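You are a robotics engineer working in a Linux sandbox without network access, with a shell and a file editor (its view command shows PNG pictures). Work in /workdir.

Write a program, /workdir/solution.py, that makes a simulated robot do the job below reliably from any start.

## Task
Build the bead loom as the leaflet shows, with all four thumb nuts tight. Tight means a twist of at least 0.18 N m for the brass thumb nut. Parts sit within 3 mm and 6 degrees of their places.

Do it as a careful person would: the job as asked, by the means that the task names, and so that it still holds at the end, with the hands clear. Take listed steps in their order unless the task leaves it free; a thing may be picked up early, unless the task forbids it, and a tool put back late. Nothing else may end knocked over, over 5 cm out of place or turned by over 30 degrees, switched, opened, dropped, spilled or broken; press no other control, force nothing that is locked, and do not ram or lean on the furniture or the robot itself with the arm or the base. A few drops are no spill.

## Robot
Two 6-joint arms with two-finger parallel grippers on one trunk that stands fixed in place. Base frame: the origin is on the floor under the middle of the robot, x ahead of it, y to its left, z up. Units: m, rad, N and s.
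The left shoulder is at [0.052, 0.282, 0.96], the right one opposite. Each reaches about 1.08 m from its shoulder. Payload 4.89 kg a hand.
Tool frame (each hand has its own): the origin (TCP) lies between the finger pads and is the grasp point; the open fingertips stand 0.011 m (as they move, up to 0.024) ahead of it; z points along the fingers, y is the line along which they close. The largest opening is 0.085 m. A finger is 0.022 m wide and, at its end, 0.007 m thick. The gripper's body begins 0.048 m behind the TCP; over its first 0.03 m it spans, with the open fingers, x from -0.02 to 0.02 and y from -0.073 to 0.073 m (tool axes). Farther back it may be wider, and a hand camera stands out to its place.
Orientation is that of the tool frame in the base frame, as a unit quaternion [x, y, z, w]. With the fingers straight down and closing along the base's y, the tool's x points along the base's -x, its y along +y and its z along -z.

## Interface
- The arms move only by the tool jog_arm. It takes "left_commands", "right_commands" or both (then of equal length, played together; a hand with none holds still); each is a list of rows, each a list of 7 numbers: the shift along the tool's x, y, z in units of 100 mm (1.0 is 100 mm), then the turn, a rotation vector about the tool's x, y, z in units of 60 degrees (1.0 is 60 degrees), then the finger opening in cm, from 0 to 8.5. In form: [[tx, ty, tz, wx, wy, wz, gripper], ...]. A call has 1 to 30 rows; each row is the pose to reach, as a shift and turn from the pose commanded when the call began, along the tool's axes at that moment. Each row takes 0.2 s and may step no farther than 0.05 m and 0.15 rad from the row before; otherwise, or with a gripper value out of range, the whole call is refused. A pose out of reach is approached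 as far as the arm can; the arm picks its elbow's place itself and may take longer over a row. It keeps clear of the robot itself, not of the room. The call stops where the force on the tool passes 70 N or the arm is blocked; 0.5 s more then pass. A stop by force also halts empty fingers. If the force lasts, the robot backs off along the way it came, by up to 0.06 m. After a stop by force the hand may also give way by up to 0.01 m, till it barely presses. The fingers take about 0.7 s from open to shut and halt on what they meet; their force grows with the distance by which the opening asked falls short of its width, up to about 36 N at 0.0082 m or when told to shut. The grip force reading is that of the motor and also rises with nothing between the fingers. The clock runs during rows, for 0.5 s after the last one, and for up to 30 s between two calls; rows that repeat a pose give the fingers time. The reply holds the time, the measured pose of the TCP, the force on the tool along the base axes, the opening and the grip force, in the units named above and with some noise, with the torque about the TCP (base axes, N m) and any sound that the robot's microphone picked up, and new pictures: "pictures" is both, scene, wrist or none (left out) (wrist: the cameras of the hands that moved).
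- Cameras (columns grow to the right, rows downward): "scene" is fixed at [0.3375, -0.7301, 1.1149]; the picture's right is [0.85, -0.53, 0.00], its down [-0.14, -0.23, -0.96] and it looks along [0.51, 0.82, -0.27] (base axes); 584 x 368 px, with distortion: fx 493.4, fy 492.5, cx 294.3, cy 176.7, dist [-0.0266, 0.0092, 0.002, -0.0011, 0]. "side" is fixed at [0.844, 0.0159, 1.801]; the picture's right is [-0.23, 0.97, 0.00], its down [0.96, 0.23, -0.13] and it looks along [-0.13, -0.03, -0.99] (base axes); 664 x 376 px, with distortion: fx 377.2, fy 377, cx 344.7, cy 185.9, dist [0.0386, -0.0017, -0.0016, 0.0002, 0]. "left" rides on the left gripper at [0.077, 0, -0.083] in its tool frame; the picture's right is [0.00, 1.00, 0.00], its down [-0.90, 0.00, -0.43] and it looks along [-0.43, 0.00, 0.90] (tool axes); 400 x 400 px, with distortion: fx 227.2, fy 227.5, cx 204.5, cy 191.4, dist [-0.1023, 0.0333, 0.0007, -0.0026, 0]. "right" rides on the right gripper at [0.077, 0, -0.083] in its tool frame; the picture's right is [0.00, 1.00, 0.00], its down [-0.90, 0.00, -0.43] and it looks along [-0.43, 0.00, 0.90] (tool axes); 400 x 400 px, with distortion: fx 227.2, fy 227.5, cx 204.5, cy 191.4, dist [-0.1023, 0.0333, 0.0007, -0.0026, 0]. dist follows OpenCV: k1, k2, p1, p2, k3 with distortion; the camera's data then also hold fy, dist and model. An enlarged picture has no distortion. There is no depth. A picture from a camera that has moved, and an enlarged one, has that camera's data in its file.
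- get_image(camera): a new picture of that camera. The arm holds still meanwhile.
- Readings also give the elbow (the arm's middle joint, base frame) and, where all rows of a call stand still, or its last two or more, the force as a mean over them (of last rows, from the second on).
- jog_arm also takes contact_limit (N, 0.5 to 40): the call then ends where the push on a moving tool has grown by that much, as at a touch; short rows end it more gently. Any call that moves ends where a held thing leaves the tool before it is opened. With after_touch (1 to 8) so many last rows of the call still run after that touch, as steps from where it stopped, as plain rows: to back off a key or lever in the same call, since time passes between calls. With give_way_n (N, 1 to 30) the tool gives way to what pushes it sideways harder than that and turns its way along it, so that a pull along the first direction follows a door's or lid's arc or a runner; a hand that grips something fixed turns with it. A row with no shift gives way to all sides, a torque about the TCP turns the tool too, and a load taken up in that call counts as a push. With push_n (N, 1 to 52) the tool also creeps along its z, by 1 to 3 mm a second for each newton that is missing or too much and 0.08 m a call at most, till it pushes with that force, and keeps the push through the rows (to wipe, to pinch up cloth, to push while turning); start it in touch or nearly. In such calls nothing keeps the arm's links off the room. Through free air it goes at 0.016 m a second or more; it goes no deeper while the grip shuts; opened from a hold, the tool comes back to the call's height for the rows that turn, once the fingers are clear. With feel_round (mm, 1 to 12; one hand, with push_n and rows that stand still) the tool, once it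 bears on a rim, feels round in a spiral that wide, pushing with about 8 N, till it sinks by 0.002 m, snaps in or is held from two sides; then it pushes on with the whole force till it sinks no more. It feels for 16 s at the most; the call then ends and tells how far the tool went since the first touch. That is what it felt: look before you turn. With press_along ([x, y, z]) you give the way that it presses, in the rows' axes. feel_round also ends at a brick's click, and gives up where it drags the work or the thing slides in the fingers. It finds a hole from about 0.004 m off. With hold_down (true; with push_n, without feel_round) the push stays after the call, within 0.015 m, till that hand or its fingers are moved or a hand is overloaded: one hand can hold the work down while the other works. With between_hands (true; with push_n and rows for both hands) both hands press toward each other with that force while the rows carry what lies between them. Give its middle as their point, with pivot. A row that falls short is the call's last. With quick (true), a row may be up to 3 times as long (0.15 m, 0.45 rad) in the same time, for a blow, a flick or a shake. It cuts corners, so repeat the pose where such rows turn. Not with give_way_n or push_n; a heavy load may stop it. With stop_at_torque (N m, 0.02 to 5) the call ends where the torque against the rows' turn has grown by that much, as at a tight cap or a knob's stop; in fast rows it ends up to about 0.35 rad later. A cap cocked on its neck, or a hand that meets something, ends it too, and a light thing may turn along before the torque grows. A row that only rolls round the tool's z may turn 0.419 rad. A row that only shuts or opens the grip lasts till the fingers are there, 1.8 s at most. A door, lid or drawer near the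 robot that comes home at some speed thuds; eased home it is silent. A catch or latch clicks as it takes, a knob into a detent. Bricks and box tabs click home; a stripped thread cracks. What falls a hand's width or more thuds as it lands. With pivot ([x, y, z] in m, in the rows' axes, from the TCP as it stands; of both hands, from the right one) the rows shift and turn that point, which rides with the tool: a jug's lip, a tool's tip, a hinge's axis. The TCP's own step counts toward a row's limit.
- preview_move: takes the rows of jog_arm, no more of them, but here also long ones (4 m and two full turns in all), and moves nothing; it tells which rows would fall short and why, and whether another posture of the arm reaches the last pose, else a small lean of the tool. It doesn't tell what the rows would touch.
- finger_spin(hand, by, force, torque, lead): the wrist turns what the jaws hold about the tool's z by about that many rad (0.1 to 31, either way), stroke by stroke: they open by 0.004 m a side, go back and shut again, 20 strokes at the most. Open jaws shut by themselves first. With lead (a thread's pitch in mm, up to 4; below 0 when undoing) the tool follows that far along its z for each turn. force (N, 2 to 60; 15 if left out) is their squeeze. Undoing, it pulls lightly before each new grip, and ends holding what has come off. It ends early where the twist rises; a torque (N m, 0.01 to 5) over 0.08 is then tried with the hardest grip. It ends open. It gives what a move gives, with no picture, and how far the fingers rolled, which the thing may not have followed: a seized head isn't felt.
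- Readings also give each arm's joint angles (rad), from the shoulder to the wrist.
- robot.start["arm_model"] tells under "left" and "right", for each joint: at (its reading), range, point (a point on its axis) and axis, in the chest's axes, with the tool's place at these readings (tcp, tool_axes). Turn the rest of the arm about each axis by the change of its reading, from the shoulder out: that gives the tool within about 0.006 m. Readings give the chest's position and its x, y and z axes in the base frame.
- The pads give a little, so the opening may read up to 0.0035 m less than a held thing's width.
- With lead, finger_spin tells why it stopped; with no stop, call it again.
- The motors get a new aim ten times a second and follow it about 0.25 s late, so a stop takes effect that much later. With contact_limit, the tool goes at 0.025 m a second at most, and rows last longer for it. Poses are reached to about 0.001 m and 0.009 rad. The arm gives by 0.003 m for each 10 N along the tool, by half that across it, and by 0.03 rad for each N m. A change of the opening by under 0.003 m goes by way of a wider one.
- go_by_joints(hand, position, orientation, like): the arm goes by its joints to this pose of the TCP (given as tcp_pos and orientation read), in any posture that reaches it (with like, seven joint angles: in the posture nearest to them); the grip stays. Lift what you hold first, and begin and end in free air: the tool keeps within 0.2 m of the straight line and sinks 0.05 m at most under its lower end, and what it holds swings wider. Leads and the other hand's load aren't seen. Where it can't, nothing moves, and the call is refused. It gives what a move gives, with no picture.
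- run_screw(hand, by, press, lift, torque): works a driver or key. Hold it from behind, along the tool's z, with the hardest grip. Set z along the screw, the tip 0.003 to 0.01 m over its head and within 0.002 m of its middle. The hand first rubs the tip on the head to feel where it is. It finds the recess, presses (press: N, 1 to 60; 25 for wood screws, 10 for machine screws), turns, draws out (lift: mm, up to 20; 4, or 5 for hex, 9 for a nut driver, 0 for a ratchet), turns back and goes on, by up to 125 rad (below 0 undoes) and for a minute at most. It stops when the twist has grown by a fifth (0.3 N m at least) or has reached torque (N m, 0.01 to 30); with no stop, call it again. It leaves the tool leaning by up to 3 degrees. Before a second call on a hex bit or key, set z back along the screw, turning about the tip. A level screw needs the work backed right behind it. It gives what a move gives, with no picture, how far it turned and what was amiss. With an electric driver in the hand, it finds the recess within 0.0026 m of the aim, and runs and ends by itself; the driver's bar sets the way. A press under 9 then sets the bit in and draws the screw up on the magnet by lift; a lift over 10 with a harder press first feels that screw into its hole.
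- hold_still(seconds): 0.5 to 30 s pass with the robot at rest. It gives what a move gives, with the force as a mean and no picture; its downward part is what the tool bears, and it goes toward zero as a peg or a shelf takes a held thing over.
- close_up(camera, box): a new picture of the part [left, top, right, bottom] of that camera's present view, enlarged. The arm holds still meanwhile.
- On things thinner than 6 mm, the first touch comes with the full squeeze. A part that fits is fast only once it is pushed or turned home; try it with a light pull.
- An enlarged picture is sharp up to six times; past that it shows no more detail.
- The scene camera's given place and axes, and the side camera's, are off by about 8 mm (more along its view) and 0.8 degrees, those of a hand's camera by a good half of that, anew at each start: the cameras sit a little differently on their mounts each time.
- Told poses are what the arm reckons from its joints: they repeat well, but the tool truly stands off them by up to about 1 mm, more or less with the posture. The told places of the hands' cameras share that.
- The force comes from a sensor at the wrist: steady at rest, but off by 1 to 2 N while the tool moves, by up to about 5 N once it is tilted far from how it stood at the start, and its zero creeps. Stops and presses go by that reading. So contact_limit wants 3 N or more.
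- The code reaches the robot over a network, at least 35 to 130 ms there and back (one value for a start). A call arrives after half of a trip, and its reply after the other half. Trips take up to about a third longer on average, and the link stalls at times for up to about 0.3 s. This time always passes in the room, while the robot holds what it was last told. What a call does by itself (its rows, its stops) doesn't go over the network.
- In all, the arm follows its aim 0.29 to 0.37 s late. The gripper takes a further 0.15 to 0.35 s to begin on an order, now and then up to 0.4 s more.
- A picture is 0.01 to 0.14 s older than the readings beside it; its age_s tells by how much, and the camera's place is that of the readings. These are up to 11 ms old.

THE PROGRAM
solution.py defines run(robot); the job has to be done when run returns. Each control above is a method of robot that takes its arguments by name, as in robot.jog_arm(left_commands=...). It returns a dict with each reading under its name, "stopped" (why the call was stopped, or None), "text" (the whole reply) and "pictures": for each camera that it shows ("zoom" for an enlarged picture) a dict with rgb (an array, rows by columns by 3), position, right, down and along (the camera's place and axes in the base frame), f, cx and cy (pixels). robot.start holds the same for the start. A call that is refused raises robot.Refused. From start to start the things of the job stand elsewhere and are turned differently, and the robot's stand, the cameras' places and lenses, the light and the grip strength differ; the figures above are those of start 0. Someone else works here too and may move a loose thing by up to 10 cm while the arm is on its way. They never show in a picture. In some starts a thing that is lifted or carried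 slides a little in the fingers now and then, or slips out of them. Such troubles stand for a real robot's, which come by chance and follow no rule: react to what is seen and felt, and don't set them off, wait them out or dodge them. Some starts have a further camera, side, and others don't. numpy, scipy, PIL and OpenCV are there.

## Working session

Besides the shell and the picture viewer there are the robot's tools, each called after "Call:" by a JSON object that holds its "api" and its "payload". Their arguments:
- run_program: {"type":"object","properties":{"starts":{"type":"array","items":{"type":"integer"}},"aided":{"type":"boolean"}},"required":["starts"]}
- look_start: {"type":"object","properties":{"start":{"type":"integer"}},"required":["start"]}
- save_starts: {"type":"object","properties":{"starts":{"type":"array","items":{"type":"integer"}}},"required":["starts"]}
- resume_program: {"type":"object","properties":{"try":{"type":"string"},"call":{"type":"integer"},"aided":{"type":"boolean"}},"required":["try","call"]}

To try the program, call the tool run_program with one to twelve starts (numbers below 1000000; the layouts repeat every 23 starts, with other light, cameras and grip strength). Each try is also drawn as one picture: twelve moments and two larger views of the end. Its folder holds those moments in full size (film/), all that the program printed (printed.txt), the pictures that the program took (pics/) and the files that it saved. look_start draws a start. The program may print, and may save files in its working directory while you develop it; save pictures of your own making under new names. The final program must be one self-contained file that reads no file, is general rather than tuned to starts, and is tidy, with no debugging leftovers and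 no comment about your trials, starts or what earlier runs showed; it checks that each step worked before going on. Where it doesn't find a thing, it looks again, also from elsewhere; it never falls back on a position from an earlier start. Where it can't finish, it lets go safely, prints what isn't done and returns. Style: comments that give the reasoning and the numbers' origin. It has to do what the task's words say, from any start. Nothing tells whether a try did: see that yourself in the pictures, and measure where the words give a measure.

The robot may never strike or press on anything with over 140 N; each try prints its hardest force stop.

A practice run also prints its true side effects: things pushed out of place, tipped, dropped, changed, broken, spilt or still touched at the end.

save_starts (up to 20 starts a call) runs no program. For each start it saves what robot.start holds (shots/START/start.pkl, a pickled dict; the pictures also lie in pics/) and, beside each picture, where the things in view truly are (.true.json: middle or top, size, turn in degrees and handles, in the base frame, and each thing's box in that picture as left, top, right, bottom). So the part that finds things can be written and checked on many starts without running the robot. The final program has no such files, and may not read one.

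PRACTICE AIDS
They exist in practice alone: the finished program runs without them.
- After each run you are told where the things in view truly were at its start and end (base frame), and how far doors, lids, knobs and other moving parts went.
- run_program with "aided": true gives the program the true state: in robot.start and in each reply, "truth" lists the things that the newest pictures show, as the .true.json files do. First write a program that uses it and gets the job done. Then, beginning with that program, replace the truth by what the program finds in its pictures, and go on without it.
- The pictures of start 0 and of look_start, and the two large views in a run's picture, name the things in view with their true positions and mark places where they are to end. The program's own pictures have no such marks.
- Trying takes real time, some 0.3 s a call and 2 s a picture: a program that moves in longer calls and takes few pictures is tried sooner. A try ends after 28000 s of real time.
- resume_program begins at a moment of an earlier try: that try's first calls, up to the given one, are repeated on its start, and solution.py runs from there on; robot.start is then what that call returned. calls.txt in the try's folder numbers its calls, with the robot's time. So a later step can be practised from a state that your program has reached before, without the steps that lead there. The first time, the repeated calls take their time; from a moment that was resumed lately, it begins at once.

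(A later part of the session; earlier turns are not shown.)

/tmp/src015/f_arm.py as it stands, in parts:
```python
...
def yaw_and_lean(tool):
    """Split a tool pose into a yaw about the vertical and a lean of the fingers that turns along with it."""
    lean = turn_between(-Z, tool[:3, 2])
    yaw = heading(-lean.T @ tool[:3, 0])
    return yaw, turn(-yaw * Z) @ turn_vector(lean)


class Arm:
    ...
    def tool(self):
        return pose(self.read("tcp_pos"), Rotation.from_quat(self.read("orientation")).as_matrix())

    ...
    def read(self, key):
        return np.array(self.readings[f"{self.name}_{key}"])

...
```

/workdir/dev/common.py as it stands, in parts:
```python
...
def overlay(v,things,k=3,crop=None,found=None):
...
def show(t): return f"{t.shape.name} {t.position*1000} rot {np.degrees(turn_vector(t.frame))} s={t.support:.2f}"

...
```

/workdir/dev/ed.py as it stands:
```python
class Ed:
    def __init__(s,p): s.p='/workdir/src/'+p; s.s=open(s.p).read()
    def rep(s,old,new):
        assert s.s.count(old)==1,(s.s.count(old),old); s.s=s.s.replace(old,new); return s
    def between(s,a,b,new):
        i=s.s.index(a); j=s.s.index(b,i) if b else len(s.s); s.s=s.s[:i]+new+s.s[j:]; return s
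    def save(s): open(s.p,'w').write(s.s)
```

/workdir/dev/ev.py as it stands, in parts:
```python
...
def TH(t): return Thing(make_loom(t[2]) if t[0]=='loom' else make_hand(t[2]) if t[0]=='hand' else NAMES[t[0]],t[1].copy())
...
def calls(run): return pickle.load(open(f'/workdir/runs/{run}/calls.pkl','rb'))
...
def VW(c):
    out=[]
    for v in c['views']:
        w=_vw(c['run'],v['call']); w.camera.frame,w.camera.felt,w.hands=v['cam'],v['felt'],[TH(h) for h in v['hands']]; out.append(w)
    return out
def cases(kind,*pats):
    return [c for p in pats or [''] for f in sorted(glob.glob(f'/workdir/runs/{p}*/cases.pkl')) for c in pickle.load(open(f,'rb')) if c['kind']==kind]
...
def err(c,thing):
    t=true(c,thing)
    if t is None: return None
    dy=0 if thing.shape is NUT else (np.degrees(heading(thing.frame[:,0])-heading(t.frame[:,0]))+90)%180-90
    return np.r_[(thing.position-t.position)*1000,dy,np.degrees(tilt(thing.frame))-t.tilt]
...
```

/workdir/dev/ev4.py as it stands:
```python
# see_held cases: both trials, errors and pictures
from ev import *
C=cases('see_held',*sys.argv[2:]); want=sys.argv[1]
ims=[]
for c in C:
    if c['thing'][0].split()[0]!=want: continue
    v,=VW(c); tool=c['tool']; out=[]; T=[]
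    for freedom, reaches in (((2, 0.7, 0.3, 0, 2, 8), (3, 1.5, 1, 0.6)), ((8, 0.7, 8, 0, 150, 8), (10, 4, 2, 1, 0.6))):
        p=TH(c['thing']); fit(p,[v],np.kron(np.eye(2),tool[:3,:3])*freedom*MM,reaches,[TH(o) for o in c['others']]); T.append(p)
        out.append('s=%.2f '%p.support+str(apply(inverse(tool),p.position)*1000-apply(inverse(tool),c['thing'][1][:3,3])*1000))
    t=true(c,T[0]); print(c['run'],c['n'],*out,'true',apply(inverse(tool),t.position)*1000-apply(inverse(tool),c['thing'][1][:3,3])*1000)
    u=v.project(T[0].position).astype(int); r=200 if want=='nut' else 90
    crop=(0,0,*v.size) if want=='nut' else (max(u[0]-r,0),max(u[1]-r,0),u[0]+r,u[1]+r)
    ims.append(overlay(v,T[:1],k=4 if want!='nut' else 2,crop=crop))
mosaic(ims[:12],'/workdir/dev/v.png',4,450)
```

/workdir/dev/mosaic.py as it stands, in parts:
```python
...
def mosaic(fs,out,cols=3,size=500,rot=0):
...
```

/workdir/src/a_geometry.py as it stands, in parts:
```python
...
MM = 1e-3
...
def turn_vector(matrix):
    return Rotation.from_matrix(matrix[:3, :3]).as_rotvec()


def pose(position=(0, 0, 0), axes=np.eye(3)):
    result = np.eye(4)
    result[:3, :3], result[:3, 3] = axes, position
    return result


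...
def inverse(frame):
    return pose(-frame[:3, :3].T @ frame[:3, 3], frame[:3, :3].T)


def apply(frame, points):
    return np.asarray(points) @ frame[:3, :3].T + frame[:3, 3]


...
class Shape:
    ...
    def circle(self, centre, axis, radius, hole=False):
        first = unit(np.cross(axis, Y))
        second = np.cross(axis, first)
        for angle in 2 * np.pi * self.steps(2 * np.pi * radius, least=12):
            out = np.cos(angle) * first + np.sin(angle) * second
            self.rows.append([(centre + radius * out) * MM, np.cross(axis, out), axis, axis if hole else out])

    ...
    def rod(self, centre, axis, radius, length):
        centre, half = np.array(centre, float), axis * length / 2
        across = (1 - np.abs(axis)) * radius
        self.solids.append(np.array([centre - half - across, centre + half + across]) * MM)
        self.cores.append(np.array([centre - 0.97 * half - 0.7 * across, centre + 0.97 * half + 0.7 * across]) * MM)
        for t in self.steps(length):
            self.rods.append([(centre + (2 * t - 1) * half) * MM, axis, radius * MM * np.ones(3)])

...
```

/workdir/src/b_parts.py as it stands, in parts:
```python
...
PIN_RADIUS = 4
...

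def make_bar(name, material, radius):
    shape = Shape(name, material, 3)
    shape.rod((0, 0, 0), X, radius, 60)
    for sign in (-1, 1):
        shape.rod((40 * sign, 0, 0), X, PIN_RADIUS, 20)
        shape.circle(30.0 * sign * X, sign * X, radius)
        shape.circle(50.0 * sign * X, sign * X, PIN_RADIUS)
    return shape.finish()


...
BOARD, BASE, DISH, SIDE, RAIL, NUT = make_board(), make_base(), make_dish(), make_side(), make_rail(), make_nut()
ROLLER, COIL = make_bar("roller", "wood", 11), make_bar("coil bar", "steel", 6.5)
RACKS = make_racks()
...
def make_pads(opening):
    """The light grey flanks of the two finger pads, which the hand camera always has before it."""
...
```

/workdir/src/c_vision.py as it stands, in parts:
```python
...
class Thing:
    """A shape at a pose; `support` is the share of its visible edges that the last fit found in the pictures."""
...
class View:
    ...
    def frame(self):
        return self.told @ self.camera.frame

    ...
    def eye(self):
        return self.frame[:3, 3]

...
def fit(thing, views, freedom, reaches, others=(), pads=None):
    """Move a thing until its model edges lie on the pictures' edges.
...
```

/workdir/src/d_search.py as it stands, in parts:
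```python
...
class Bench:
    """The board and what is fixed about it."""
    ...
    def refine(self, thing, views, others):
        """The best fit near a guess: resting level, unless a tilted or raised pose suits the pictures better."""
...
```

```bash
cd /workdir/dev; python3 - <<'E'
from ed import Ed
Ed('b_parts.py') if False else None
import glob
print([f for f in glob.glob('/workdir/src/*.py') if 'def make_bar' in open(f).read()])
Ed('b_parts.py').rep('''    shape.rod((0, 0, 0), X, radius, 60)
    for sign in (-1, 1):
        shape.rod((40 * sign, 0, 0), X, PIN_RADIUS, 20)
        shape.circle(30.0 * sign * X, sign * X, radius)
        shape.circle(50.0 * sign * X, sign * X, PIN_RADIUS)
''','''    shape.rod((0, 0, 0), X, radius, 59.4)
    for sign in (-1, 1):
        shape.rod((39.5 * sign, 0, 0), X, PIN_RADIUS, 19.6)
        shape.circle(29.7 * sign * X, sign * X, radius)
        shape.circle(48.8 * sign * X, sign * X, PIN_RADIUS)  # where the chamfer begins
''').rep('make_bar("roller", "wood", 11), make_bar("coil bar", "steel", 6.5)','make_bar("roller", "wood", 10.8), make_bar("coil bar", "steel", 6.1)').save()
E
python3 ev4.py coil 016; python3 ev4.py roller 016;python3 ev4.py rail 016; python3 ev4.py dish 016; python3 ev4.py side 016; python3 ev4.py nut 016
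```

```text
['/workdir/src/b_parts.py']
016_start13 216 s=0.81 [-1.11 -0.7   0.47] s=0.80 [-1.12 -0.7   0.5 ] true [-1.35 -0.35  1.39]
016_start13 225 s=0.75 [-0.4  -0.42  0.44] s=0.78 [-1.42 -0.53 -0.62] true [-1.04 -0.29 -0.33]
016_start13 239 s=0.80 [ 0.28 -0.33  0.32] s=0.79 [-0.18 -0.28  0.75] true [-0.47 -0.38  0.59]
016_start13 248 s=0.83 [-0.16 -0.35  0.43] s=0.81 [-0.08 -0.25  0.43] true [ 0.23 -0.51  0.89]
016_start13 257 s=0.82 [ 0.32 -0.5   0.25] s=0.85 [ 0.19 -0.49 -0.31] true [ 0.27 -0.05  1.2 ]
016_start13 300 s=0.81 [-0.53 -0.42 -0.43] s=0.80 [ 0.3  -0.42 -1.76] true [-1.14  0.41  1.11]
016_start3 134 s=0.74 [-1.17 -0.1   0.37] s=0.73 [-1.41 -0.09  0.69] true [-2.9  -0.41  0.36]
016_start3 148 s=0.68 [-0.26 -0.05  0.25] s=0.70 [-0.58 -0.07  0.71] true [-1.83 -0.57  0.48]
016_start7 238 s=0.80 [-0.45 -0.43  0.16] s=0.84 [-1.1  -0.42  0.69] true [ 0.09 -0.09 -0.62]
016_start7 251 s=0.87 [ 0.16 -0.21 -0.07] s=0.88 [-1.   -0.17  1.27] true [-0.06  0.04  0.08]
016_start9 157 s=0.89 [-0.96 -0.27 -0.18] s=0.92 [-1.36 -0.09  0.46] true [-1.47 -0.96 -0.11]
016_start9 166 s=0.93 [-1.37  0.35  0.04] s=0.93 [-1.06  0.36 -0.52] true [-1.08  0.04 -0.81]
016_start9 175 s=0.76 [ 0.82  0.21 -0.37] s=0.94 [-0.99  0.05 -0.11] true [-0.97 -0.52 -0.11]
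016_start9 219 s=0.92 [ 0.47 -0.17 -0.04] s=0.93 [ 0.16 -0.14  0.37] true [-0.05 -0.2  -0.61]
016_start9 232 s=0.56 [-0.19  0.54 -0.35] s=0.54 [ 2.25  0.5  -3.1 ] true [-4.82  0.1  -6.39]
016_start9 241 s=0.60 [ 1.02  0.11 -0.41] s=0.61 [ 3.9   0.18 -8.46] true [-4.7  -0.44 -6.71]
016_start9 250 s=0.51 [-0.76  0.16  0.32] s=0.61 [  8.43  -0.27 -11.22] true [-4.    0.04 -6.27]
016_start13 185 s=0.81 [-0.27  0.03  0.02] s=0.83 [ 0.14  0.01 -0.48] true [-0.34  0.1   1.18]
016_start13 200 s=0.92 [ 0.28 -0.49  0.38] s=0.89 [ 0.48 -0.49  0.11] true [-0.42  0.    0.98]
016_start3 103 s=0.81 [ 0.43  0.22 -0.37] s=0.80 [ 0.7   0.2  -0.69] true [0.76 0.08 0.47]
016_start3 118 s=0.80 [ 0.49 -0.04 -0.1 ] s=0.78 [ 0.82 -0.03 -0.61] true [ 0.74 -0.26  0.55]
016_start7 207 s=0.81 [-0.77  0.19  0.21] s=0.77 [-1.26  0.19  1.2 ] true [-0.43 -1.03 -0.52]
016_start7 222 s=0.83 [-1.18 -0.09 -0.01] s=0.84 [-1.06 -0.08 -0.14] true [-1.25 -0.09 -0.39]
016_start9 126 s=0.82 [0.23 0.39 0.26] s=0.79 [ 0.82  0.38 -0.6 ] true [-0.07  0.27  0.49]
016_start9 141 s=0.82 [-0.73 -0.03 -0.27] s=0.85 [-0.22 -0.12 -0.84] true [-0.93  0.   -0.31]
016_start13 313 s=0.48 [ 2.34 -1.88 -0.21] s=0.71 [-2.69 -1.89  7.05] true [ 0.87 -0.03 -0.13]
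016_start13 329 s=0.61 [ 1.83 -1.33 -0.12] s=0.69 [ 7.59 -2.02 -2.48] true [0.23 0.4  0.18]
016_start3 161 s=0.95 [-0.84 -1.95  0.62] s=0.94 [-1.54 -1.91  1.17] true [-0.14 -0.1   0.15]
016_start3 174 s=0.92 [-0.5  -2.1   0.58] s=0.92 [-0.69 -2.07  0.95] true [ 0.45 -0.81  0.36]
016_start7 264 s=0.86 [ 2.26  0.91 -0.39] s=0.90 [ 5.97  0.42 -6.78] true [ 0.85 -0.36 -0.72]
016_start7 281 s=0.92 [ 2.07  0.31 -0.11] s=0.90 [ 2.96  0.31 -1.12] true [ 0.79 -0.17 -1.36]
016_start13 128 s=0.65 [2.13 0.14 0.03] s=0.97 [-0.83  0.59  2.05] true [0.81 0.37 1.28]
016_start3 58 s=0.96 [0.25 1.03 0.96] s=0.96 [0.19 1.01 1.09] true [ 0.77 -0.03  1.05]
016_start7 58 s=0.85 [-0.46  0.05  0.96] s=0.97 [-0.83  0.27  1.81] true [ 0.24 -0.25 -0.72]
016_start9 70 s=0.99 [-0.57  0.59  0.49] s=0.86 [-0.98  0.52  0.02] true [ 0.04 -0.1   0.29]
016_start13 141 s=0.79 [-0.74  0.32  0.28] s=0.83 [-2.24  0.28  1.42] true [-0.54 -0.17  0.89]
016_start13 160 s=0.88 [-1.31 -0.22  0.66] s=0.87 [-1.89  0.19  0.67] true [-1.63  0.77  0.75]
016_start13 168 s=0.82 [ 1.15 -2.1   0.52] s=0.53 [ 2.18 -1.33  6.1 ] true [-0.02 -0.24  0.81]
016_start3 71 s=0.77 [0.48 1.21 0.4 ] s=0.82 [-1.06  1.17  1.9 ] true [ 0.55 -0.7   0.35]
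016_start3 87 s=0.83 [-0.09  0.77 -0.07] s=0.84 [-0.24  0.72  0.65] true [ 0.25 -0.53  1.16]
016_start7 102 s=0.78 [-0.95 -0.14  0.34] s=0.79 [-1.48 -0.12  1.2 ] true [-1.69 -0.89 -0.32]
016_start7 120 s=0.49 [-0.07  0.64 -0.4 ] s=0.54 [-7.97 -1.02 -0.45] true [-41.99   0.42  -3.87]
016_start7 128 s=0.44 [1.53 0.71 0.31] s=0.45 [-7.17  0.36 -4.23] true [-41.28  -0.34  -0.69]
016_start7 137 s=0.41 [1.27 0.76 0.62] s=0.53 [-8.48  0.74 -0.58] true [-42.05  -0.03   0.94]
016_start7 146 s=0.42 [-0.32  1.17  0.06] s=0.55 [-8.38  1.07 -0.23] true [-42.29   0.57  -0.47]
016_start7 191 s=0.41 [2.09 0.64 0.48] s=0.80 [-0.    0.02  6.91] true [-0.16 -0.5   4.88]
016_start9 83 s=0.81 [-0.32  0.04  0.28] s=0.84 [-0.54  0.04  0.77] true [0.11 0.09 0.09]
016_start9 101 s=0.90 [-0.32  0.92 -0.52] s=0.90 [-0.29  0.86 -0.51] true [ 0.05 -0.51 -0.25]
016_start9 109 s=0.85 [ 0.78 -1.14  0.21] s=0.84 [ 0.79 -1.12  0.37] true [ 1.06 -0.38 -0.9 ]
016_start13 376 s=0.87 [ 0.5   0.85 -0.42] s=0.72 [-3.72  0.89  4.08] true [-0.74 -0.37  0.18]
016_start13 406 s=0.94 [0.38 0.85 0.31] s=0.93 [ 0.85  0.91 -0.1 ] true [-0.3  -0.31  0.38]
016_start13 436 s=0.89 [-0.3   0.91  0.12] s=0.96 [-0.83  0.99  0.65] true [-0.81  0.12  0.88]
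016_start13 468 s=0.80 [1.63 0.06 0.46] s=0.94 [1.46 0.06 0.67] true [-1.49 -0.35  0.67]
016_start3 192 s=0.35 [ 2.46 -1.63  0.49] s=0.47 [-3.16 -1.65  7.02] true [ 0.41 -0.18  0.95]
016_start3 251 s=0.93 [ 1.89  0.43 -0.59] s=0.80 [ 1.68  0.21 -0.47] true [ 0.58 -0.2   0.35]
016_start3 312 s=0.81 [1.78 0.22 0.32] s=0.76 [ 0.71 -0.08  1.41] true [0.21 0.2  0.75]
016_start3 372 s=0.48 [ 1.92 -1.56 -0.09] s=0.81 [ 1.38 -2.26  0.89] true [0.24 0.66 0.45]
016_start7 298 s=0.82 [-2.36  1.04 -0.52] s=0.80 [-3.3   0.98  0.42] true [-0.99  1.4  -2.91]
016_start7 372 s=0.54 [-0.    1.67  0.44] s=0.83 [-0.99  2.36  0.89] true [ 1.22 -0.26  0.08]
016_start7 431 s=0.81 [-1.03  1.19  0.22] s=0.85 [-1.29  1.17  0.61] true [-1.19  1.02 -0.41]
016_start7 504 s=0.49 [-1.06  1.55  0.1 ] s=0.58 [-0.77  2.13  0.49] true [ 0.37  0.47 -0.62]
```

View /workdir/dev/v.png

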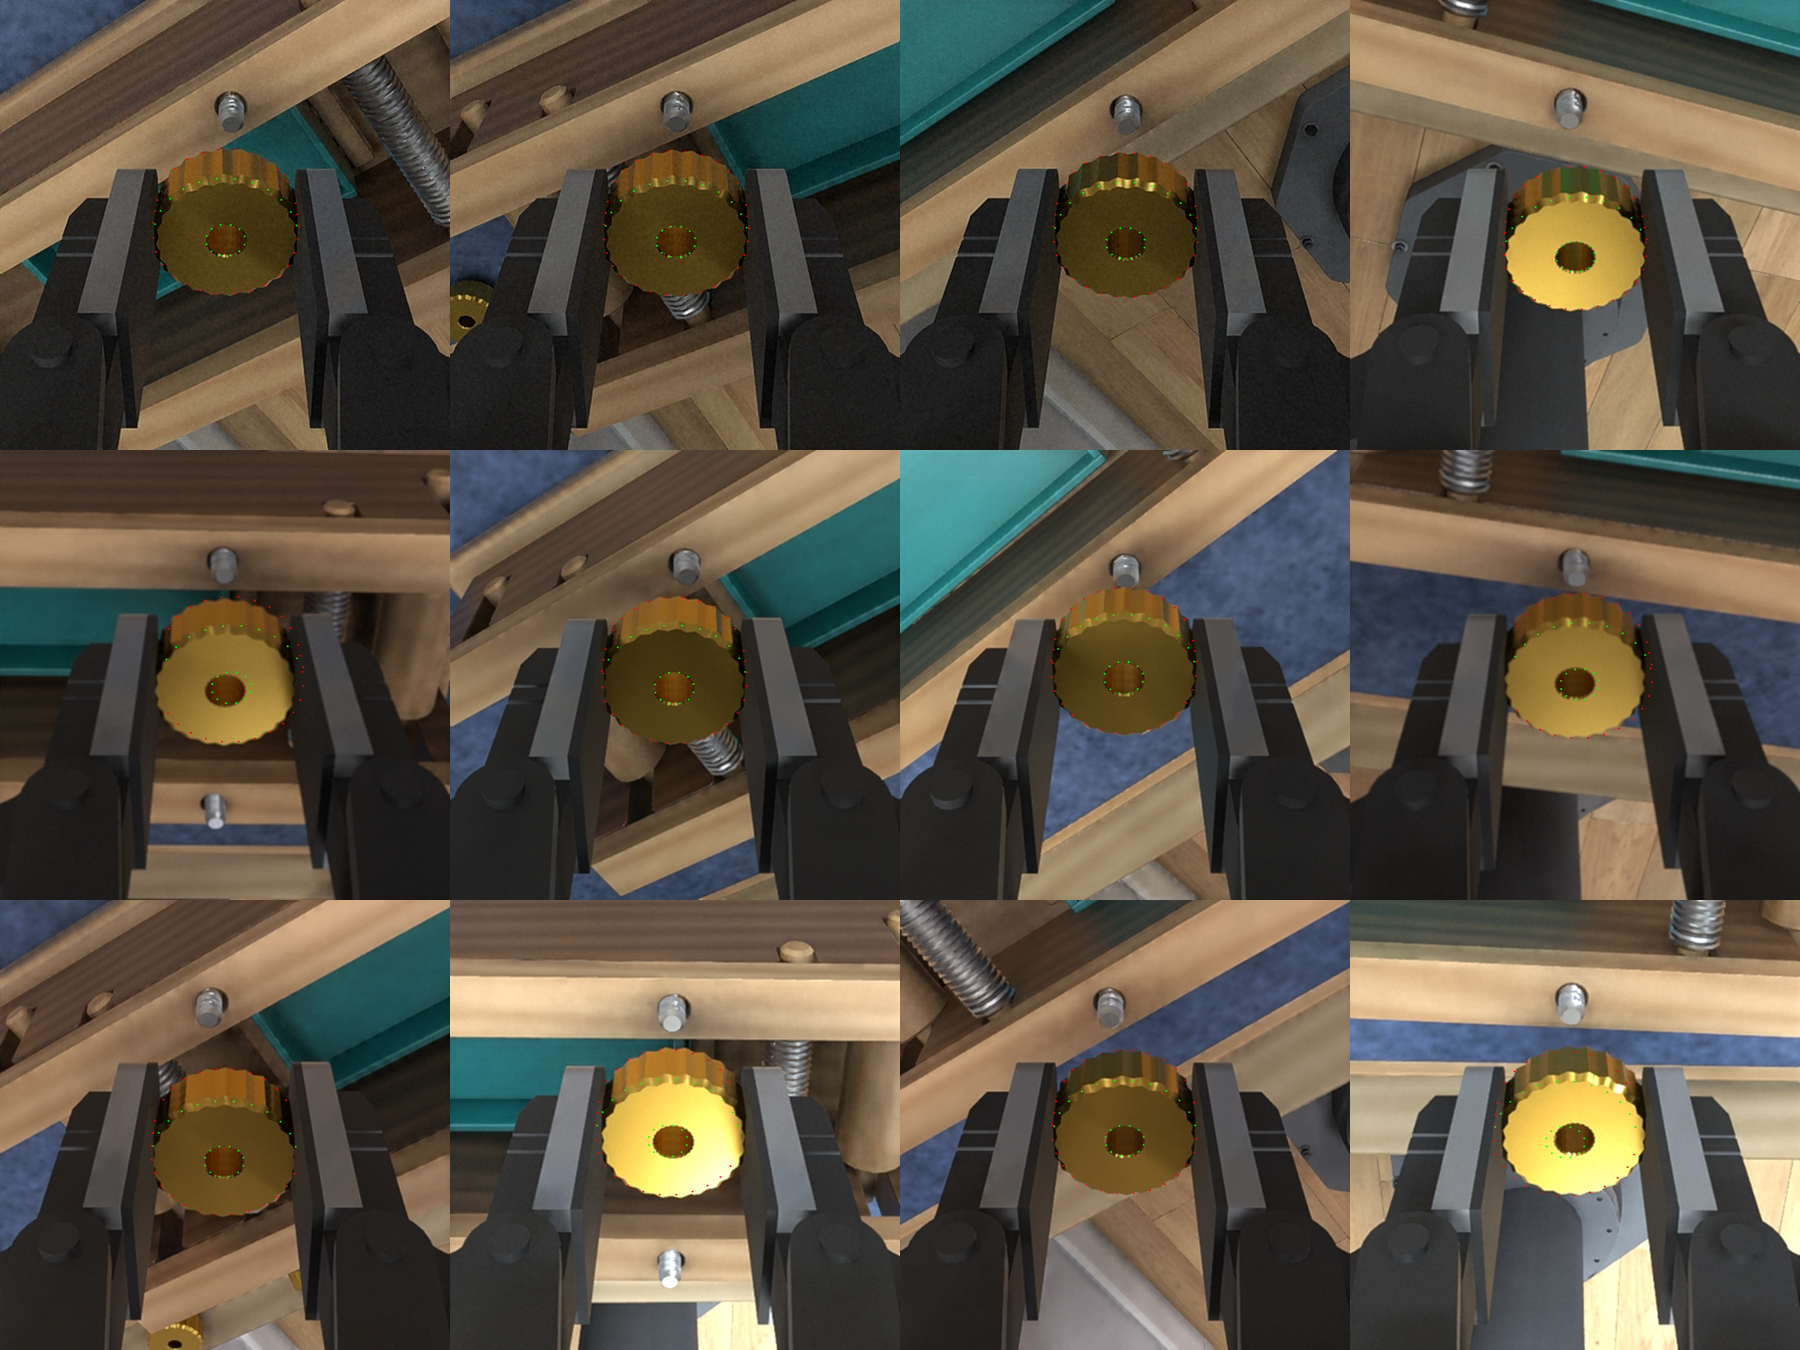

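```bash
cd /workdir/dev; cat > ev7.py <<'E'
from ev import *
ims=[]
for c in cases('see_held',*sys.argv[1:]):
    v,=VW(c); tool=v.hands[0].frame; w=c['views'][0]['hands'][0][2]
    r=calls(c['run'])[c['n']][2]; name=calls(c['run'])[c['n']][1]['camera']
    p=Thing(make_pads(w*MM),tool.copy()); hs=v.hands; v.hands=[]
    fit(p,[v],np.kron(np.eye(2),tool[:3,:3])*np.array([0.3,4,1,0,0,0])*MM,(5,1.5,1,0.6)); v.hands=hs
    j=[x for x in calls(c['run'])[:c['n']] if x[0]=='jog_arm'][-1][2][name+'_joint angles']
    print(c['run'],c['n'],name,c['thing'][0],w,'%.2f'%p.support,apply(inverse(tool),p.position)*1000,'j6 %.2f'%j[-1], 'cam',v.camera.frame[:3,3]*1000,np.degrees(turn_vector(v.camera.frame)))
    if c['run']=='016_start3' and name=='right': ims.append(overlay(v,[Thing(make_pads(w*MM),tool)],k=3))
mosaic(ims[:6],'/workdir/dev/v.png',3,640)
E
python3 ev7.py 016_start3 016_start7 016_start13
```

```text
016_start3 58 left dish 56 0.87 [-1.    0.84  1.23] j6 -1.22 cam [1.62 2.2  2.75] [ 0.2  -0.42  0.47]
016_start3 71 left side 16 0.94 [-0.63  1.1   1.05] j6 -1.24 cam [1.62 2.2  2.75] [ 0.2  -0.42  0.47]
016_start3 87 left side 16 0.90 [-0.64  0.61  0.81] j6 -1.21 cam [1.62 2.2  2.75] [ 0.2  -0.42  0.47]
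016_start3 103 left roller 21 0.56 [-0.68  0.59  0.95] j6 0.40 cam [1.62 2.2  2.75] [ 0.2  -0.42  0.47]
016_start3 118 left roller 21 0.77 [-0.72  0.17  1.2 ] j6 0.21 cam [1.62 2.2  2.75] [ 0.2  -0.42  0.47]
016_start3 134 right coil bar 13 0.63 [-0.35  4.7   1.62] j6 0.28 cam [-5.41 -1.67  3.62] [0.03 0.72 0.16]
016_start3 148 right coil bar 12 0.92 [-0.53  0.12 -0.06] j6 0.41 cam [-5.41 -1.67  3.62] [0.03 0.72 0.16]
016_start3 161 right rail 16 0.53 [-0.51 -1.42  1.51] j6 -1.21 cam [-5.41 -1.67  3.62] [0.03 0.72 0.16]
016_start3 174 right rail 16 0.56 [-0.51 -1.6   1.48] j6 -1.18 cam [-5.41 -1.67  3.62] [0.03 0.72 0.16]
016_start3 192 right nut 25 0.90 [-0.32 -2.64  1.65] j6 -2.85 cam [-5.41 -1.67  3.62] [0.03 0.72 0.16]
016_start3 251 left nut 25 0.98 [-0.41  0.45  1.23] j6 2.85 cam [1.62 2.2  2.75] [ 0.2  -0.42  0.47]
016_start3 312 left nut 26 0.98 [-1.02  0.3   1.08] j6 2.85 cam [1.62 2.2  2.75] [ 0.2  -0.42  0.47]
016_start3 372 right nut 25 0.87 [ 0.77 -2.42 -1.18] j6 -2.85 cam [-5.41 -1.67  3.62] [0.03 0.72 0.16]
016_start7 58 left dish 56 0.52 [-0.76  0.51  1.12] j6 -1.23 cam [ 1.32 -3.97 -0.11] [ 0.1   0.01 -0.06]
016_start7 102 left side 16 0.73 [-0.6  -0.19  2.12] j6 -1.25 cam [ 1.32 -3.97 -0.11] [ 0.1   0.01 -0.06]
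016_start7 120 right side 40 0.98 [ 0.2   0.25 -0.33] j6 0.14 cam [ 1.12 -3.63 -5.74] [ 0.35  0.12 -0.4 ]
016_start7 128 right side 16 1.00 [0.76 0.93 1.54] j6 -1.21 cam [ 1.12 -3.63 -5.74] [ 0.35  0.12 -0.4 ]
016_start7 137 right side 16 1.00 [0.71 0.91 1.65] j6 -1.20 cam [ 1.12 -3.63 -5.74] [ 0.35  0.12 -0.4 ]
016_start7 146 right side 16 0.94 [ 0.59  1.18 -1.6 ] j6 -1.21 cam [ 1.12 -3.63 -5.74] [ 0.35  0.12 -0.4 ]
016_start7 191 left side 16 0.69 [-0.34 -0.22  0.22] j6 -1.22 cam [ 1.32 -3.97 -0.11] [ 0.1   0.01 -0.06]
016_start7 207 left roller 21 0.60 [-0.69 -0.03  1.07] j6 0.21 cam [ 1.32 -3.97 -0.11] [ 0.1   0.01 -0.06]
016_start7 222 left roller 21 0.55 [-0.65 -0.31  1.25] j6 0.39 cam [ 1.32 -3.97 -0.11] [ 0.1   0.01 -0.06]
016_start7 238 right coil bar 12 0.89 [-0.5  -0.44  0.77] j6 0.45 cam [ 1.12 -3.63 -5.74] [ 0.35  0.12 -0.4 ]
016_start7 251 right coil bar 12 0.82 [-0.41 -0.34  1.25] j6 0.28 cam [ 1.12 -3.63 -5.74] [ 0.35  0.12 -0.4 ]
016_start7 264 right rail 16 0.97 [-0.75  0.97  1.08] j6 -1.22 cam [ 1.12 -3.63 -5.74] [ 0.35  0.12 -0.4 ]
016_start7 281 right rail 16 0.87 [-0.83  0.36 -1.42] j6 -1.15 cam [ 1.12 -3.63 -5.74] [ 0.35  0.12 -0.4 ]
016_start7 298 left nut 25 0.65 [-0.48 -3.54  1.51] j6 2.84 cam [ 1.32 -3.97 -0.11] [ 0.1   0.01 -0.06]
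016_start7 372 right nut 26 0.52 [-0.63  3.12  1.45] j6 -2.85 cam [ 1.12 -3.63 -5.74] [ 0.35  0.12 -0.4 ]
016_start7 431 left nut 26 0.66 [-0.54 -3.65  0.06] j6 2.85 cam [ 1.32 -3.97 -0.11] [ 0.1   0.01 -0.06]
016_start7 504 right nut 26 0.92 [-0.93  2.91  0.66] j6 -2.85 cam [ 1.12 -3.63 -5.74] [ 0.35  0.12 -0.4 ]
016_start13 128 left dish 56 0.79 [-0.9   0.34  1.36] j6 -1.31 cam [ 2.28 -1.82 -1.17] [ 0.02 -0.06 -0.19]
016_start13 141 left side 16 0.79 [-0.72  0.21  0.85] j6 -1.33 cam [ 2.28 -1.82 -1.17] [ 0.02 -0.06 -0.19]
016_start13 160 right side 40 1.00 [0.29 0.17 0.34] j6 0.13 cam [-4.3  -4.22 -4.17] [-0.18  0.42 -0.23]
016_start13 168 right side 16 0.84 [-0.17 -2.01  2.42] j6 -1.08 cam [-4.3  -4.22 -4.17] [-0.18  0.42 -0.23]
016_start13 185 left roller 21 0.89 [-0.82 -0.08  1.21] j6 0.38 cam [ 2.28 -1.82 -1.17] [ 0.02 -0.06 -0.19]
016_start13 200 left roller 21 0.82 [-0.64 -0.64  1.48] j6 0.10 cam [ 2.28 -1.82 -1.17] [ 0.02 -0.06 -0.19]
016_start13 216 right coil bar 13 0.74 [-0.55  4.2   1.22] j6 0.41 cam [-4.3  -4.22 -4.17] [-0.18  0.42 -0.23]
016_start13 225 right coil bar 13 0.56 [-0.13  4.32  0.15] j6 0.41 cam [-4.3  -4.22 -4.17] [-0.18  0.42 -0.23]
016_start13 239 right coil bar 12 1.00 [-0.75 -0.08  1.47] j6 0.53 cam [-4.3  -4.22 -4.17] [-0.18  0.42 -0.23]
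016_start13 248 right coil bar 12 1.00 [-0.77 -0.09  1.26] j6 0.52 cam [-4.3  -4.22 -4.17] [-0.18  0.42 -0.23]
016_start13 257 right coil bar 12 1.00 [-0.51 -0.28  1.17] j6 0.53 cam [-4.3  -4.22 -4.17] [-0.18  0.42 -0.23]
016_start13 300 right coil bar 12 1.00 [-0.78 -0.12  1.25] j6 0.53 cam [-4.3  -4.22 -4.17] [-0.18  0.42 -0.23]
016_start13 313 right rail 16 0.89 [-0.81 -2.45 -1.28] j6 -1.11 cam [-4.3  -4.22 -4.17] [-0.18  0.42 -0.23]
016_start13 329 right rail 16 0.85 [-0.85 -2.04 -1.33] j6 -1.05 cam [-4.3  -4.22 -4.17] [-0.18  0.42 -0.23]
016_start13 376 left nut 26 0.81 [-0.75  0.71  1.35] j6 2.85 cam [ 2.28 -1.82 -1.17] [ 0.02 -0.06 -0.19]
016_start13 406 left nut 26 0.90 [-0.82  0.72  1.97] j6 2.85 cam [ 2.28 -1.82 -1.17] [ 0.02 -0.06 -0.19]
016_start13 436 left nut 26 0.74 [ 0.1  -3.42  0.62] j6 2.85 cam [ 2.28 -1.82 -1.17] [ 0.02 -0.06 -0.19]
016_start13 468 right nut 26 0.92 [0.53 0.12 1.63] j6 -2.85 cam [-4.3  -4.22 -4.17] [-0.18  0.42 -0.23]
```

View /workdir/dev/v.png

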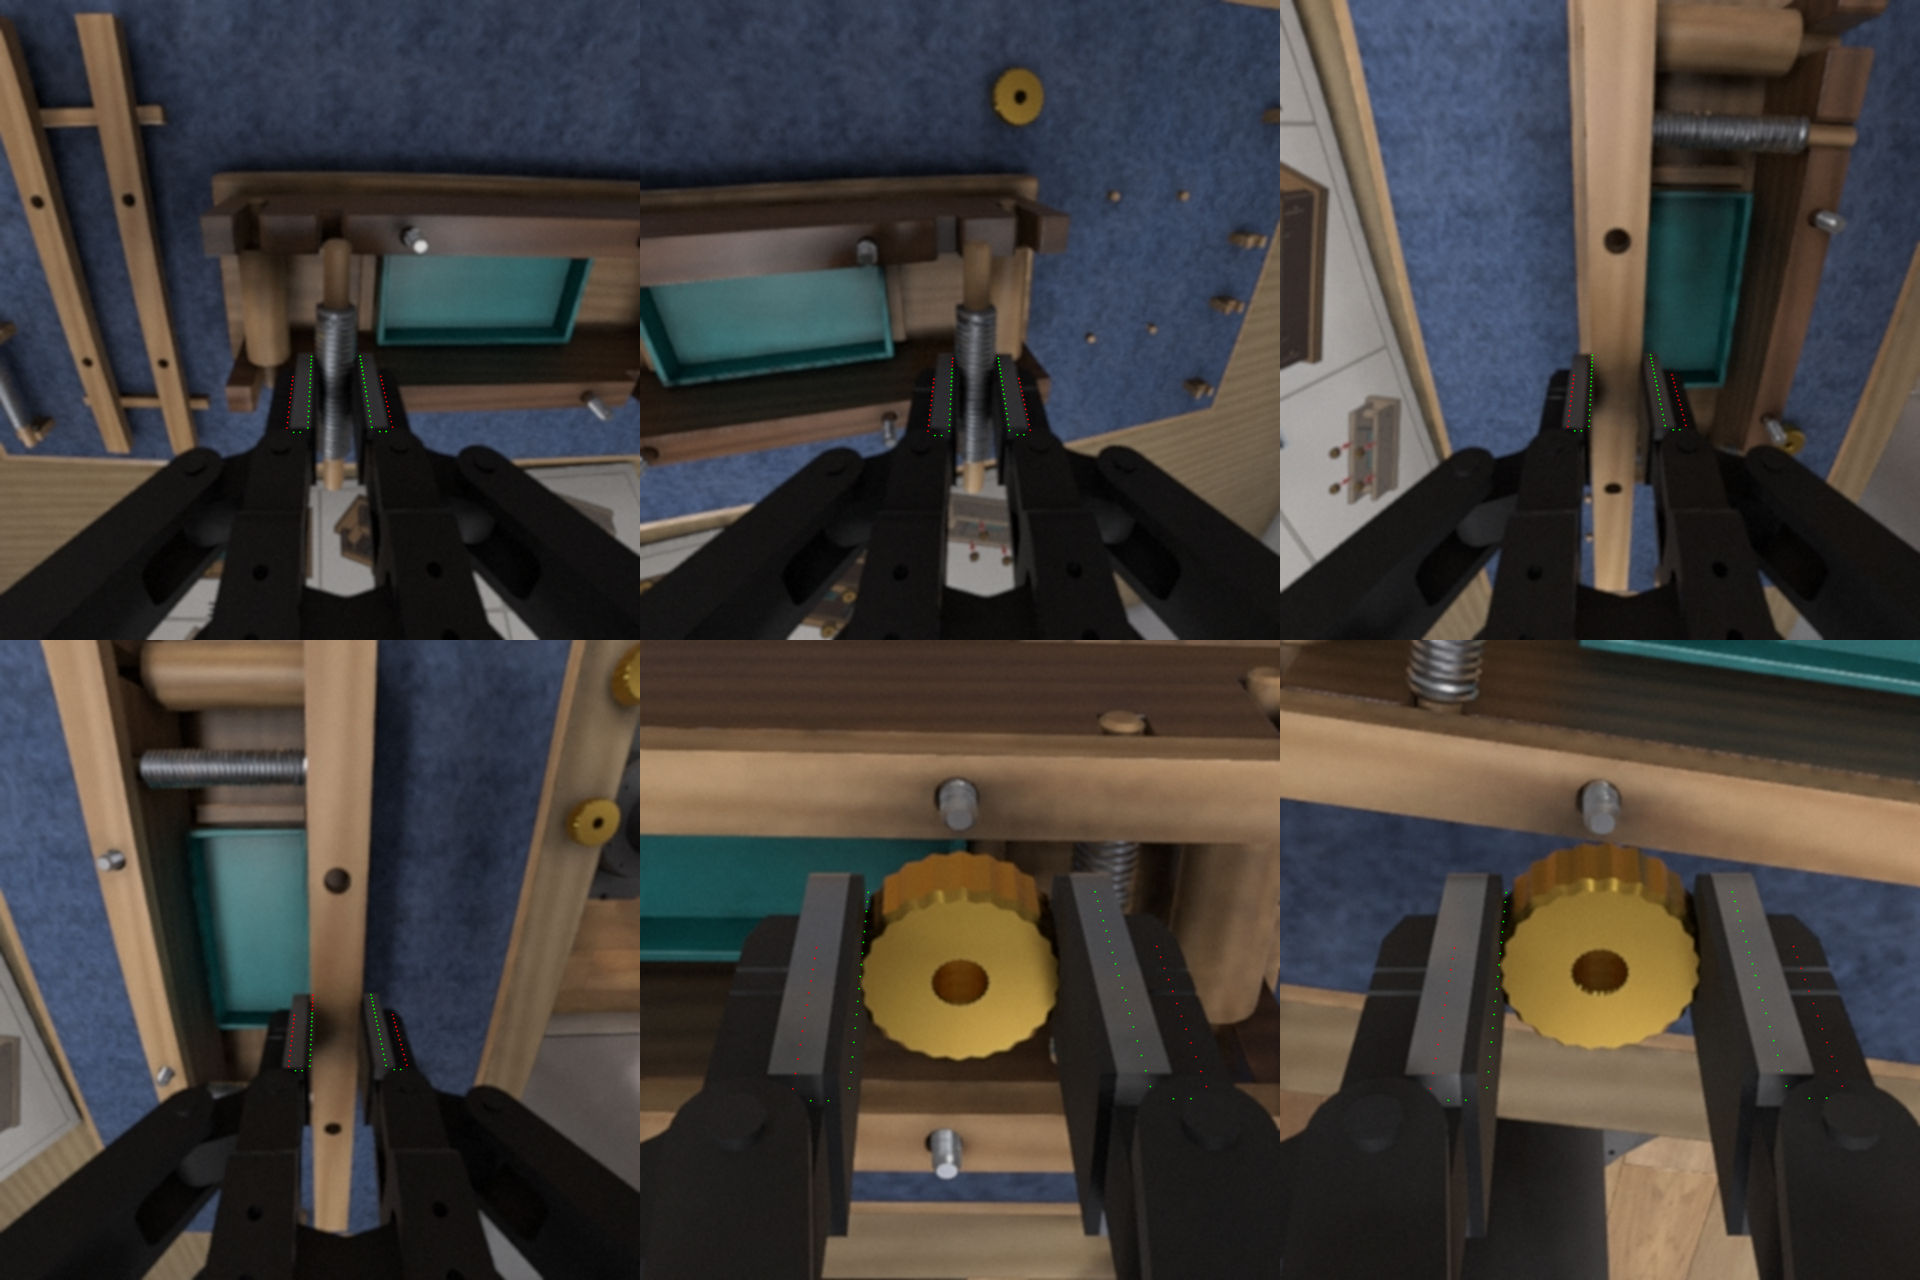

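```bash
cd /workdir/dev; cat > t25.py <<'E'
from ev import *
for run in sys.argv[1:]:
  C=calls(run); last=dict(C[0][2]); first={}; k=0
  for n,(m,a,r) in enumerate(C):
    if isinstance(r,str): continue
    last.update(r)
    for cam,p in (r.get('pictures') or {}).items():
        name=a.get('camera',cam)
        if name!='right' or cam=='zoom': continue
        tool=pose(last[name+'_tcp_pos'],Rotation.from_quat(last[name+'_orientation']).as_matrix())
        told=pose(p['position'],Rotation.from_matrix(np.column_stack([p[q] for q in('right','down','along')])).as_matrix())
        M=inverse(tool)@told; first.setdefault(name,M); D=inverse(first[name])@M
        k+=1
        if k%3==0: print(run,n,name,'yaw %.2f'%yaw_and_lean(tool)[0],'j6 %.2f'%last[name+'_joint angles'][-1],D[:3,3]*1000,np.degrees(turn_vector(D)),'keys' if n==0 else '', [q for q in r if 'tcp' in q][:1])
E
python3 t25.py 016_start3
```

```text
016_start3 19 right yaw -0.80 j6 0.86 [-0.46 -1.66 -0.33] [-0.06  0.1  -0.01]  []
016_start3 25 right yaw 1.00 j6 -0.71 [-1.25  0.86  0.3 ] [-0.11 -0.1   0.  ]  []
016_start3 148 right yaw 0.00 j6 0.41 [-0.   -0.55  0.5 ] [-0.07  0.01  0.  ]  []
016_start3 161 right yaw 1.57 j6 -1.21 [-1.85  0.63  0.14] [-0.01 -0.03  0.05]  []
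016_start3 174 right yaw 1.57 j6 -1.18 [-2.11  0.88  0.27] [0.08 0.01 0.08]  []
016_start3 212 right yaw -0.35 j6 0.32 [-0.25 -0.55 -0.58] [-0.17  0.02  0.09]  []
016_start3 218 right yaw -0.35 j6 0.79 [-0.13 -0.62 -0.35] [-0.07  0.09  0.04]  []
016_start3 240 right yaw 3.11 j6 -2.80 [-2.88 -0.59 -0.62] [0.14 0.07 0.03]  []
016_start3 275 right yaw 0.35 j6 -0.21 [ 0.08  0.26 -0.  ] [-0.07 -0.05  0.05]  []
016_start3 333 right yaw 0.00 j6 -0.07 [-0.52 -0.02 -0.29] [-0.08  0.07 -0.04]  []
016_start3 339 right yaw 0.00 j6 0.38 [-0.17 -0.22 -0.04] [-0.07  0.07  0.  ]  []
016_start3 361 right yaw 2.84 j6 -2.50 [-2.68 -0.62 -0.27] [ 0.07 -0.    0.08]  []
016_start3 394 right yaw -1.15 j6 1.27 [-0.37 -1.56 -0.48] [-0.05  0.13  0.15]  []
016_start3 400 right yaw 0.65 j6 -0.40 [-0.25  0.3   0.08] [-0.13 -0.1   0.04]  []
016_start3 418 right yaw 0.35 j6 -0.21 [-0.31  0.14  0.12] [-0.05  0.01  0.05]  []
```

```bash
cd /workdir/dev; python3 - <<'E'
from ev import *
np.set_printoptions(precision=5)
C=calls('016_start3')
for n in(190,191,192):
    r=C[n][2]
    if r.get('pictures'):
        for k,p in r['pictures'].items(): print(n,k,{a:b for a,b in p.items() if a!='rgb'})
    else: print(r['right_tcp_pos'],r['right_orientation'])
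print(C[191][2].keys())
E
cat > ev8.py <<'E'
from ev import *
ims=[]
for kind,run,n in eval(sys.argv[1]):
  for c in cases(kind,run):
    if c['n']!=n: continue
    V=VW(c)
    if kind=='refine': r=Bench(c['bench']).refine(TH(c['thing']),V,[TH(o) for o in c['others']])
    else: r=TH(c['thing'])
    print(run,n,show(r),err(c,r),[ (t['centre'],t['yaw'],t['tilt']) for t in c['truth'] if t['name'].split()[-1]==r.shape.name.split()[-1]])
    ims.append(overlay(V[0],[r],k=2))
mosaic(ims,'/workdir/dev/v.png',2,800)
E
python3 ev8.py "[('refine','016_start9',226),('see_held','016_start9',232),('refine','016_start7',111),('see_held','016_start7',128)]"
```

```text
[0.8449, -0.0301, 0.8895] [1.0, 0.01, -0.001, 0.002]
191 right {'position': array([ 0.9223, -0.0268,  0.9724]), 'right': array([ 0.0224, -0.9998,  0.0038]), 'down': array([-0.9023, -0.0186,  0.4308]), 'along': array([-0.4305, -0.013 , -0.9024]), 'f': 227.2, 'cx': 204.5, 'cy': 191.4, 'fy': 227.5, 'dist': array([-0.1023,  0.0333,  0.0007, -0.0026,  0.    ]), 'model': 'radial', 'age_s': 0.022}
192 zoom {'position': array([ 0.9223, -0.0268,  0.9724]), 'right': array([ 0.0224, -0.9998,  0.0038]), 'down': array([-0.9023, -0.0185,  0.4307]), 'along': array([-0.4304, -0.013 , -0.9025]), 'f': 600.0, 'cx': 186.3, 'cy': 67.2, 'age_s': 0.042}
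dict_keys(['stopped', 'text', 'taken', 'truth', 'pictures'])
016_start9 226 coil bar [874.81 -25.82 756.09] rot [0.   0.   1.12] s=0.78 [-2.19  0.18 -6.91 -1.88  0.  ] [([0.776, -0.012, 0.811], -90.0, 15), ([0.877, -0.026, 0.763], 93.0, 18)]
016_start9 232 coil bar [775.18 147.54 854.79] rot [14.48  0.   -0.46] s=0.00 [-4.82  1.54 -6.21 -2.45 14.48] [([0.776, -0.012, 0.811], -90.0, 15), ([0.78, 0.146, 0.861], 92.0, 11)]
016_start7 111 side [854.1  255.48 757.68] rot [90.    0.09  0.09] s=0.47 [-41.9    0.48  -4.32   0.12  -9.  ] [([0.854, 0.0, 0.792], -91.0, 0), ([0.896, 0.255, 0.762], 0.0, 99)]
016_start7 128 side [774.2    2.73 871.26] rot [ 0.13  0.   89.35] s=0.00 [ -0.8  -41.27  -0.74   0.35  -0.89] [([0.854, 0.0, 0.792], -91.0, 0), ([0.775, 0.044, 0.872], 89.0, 1)]
```

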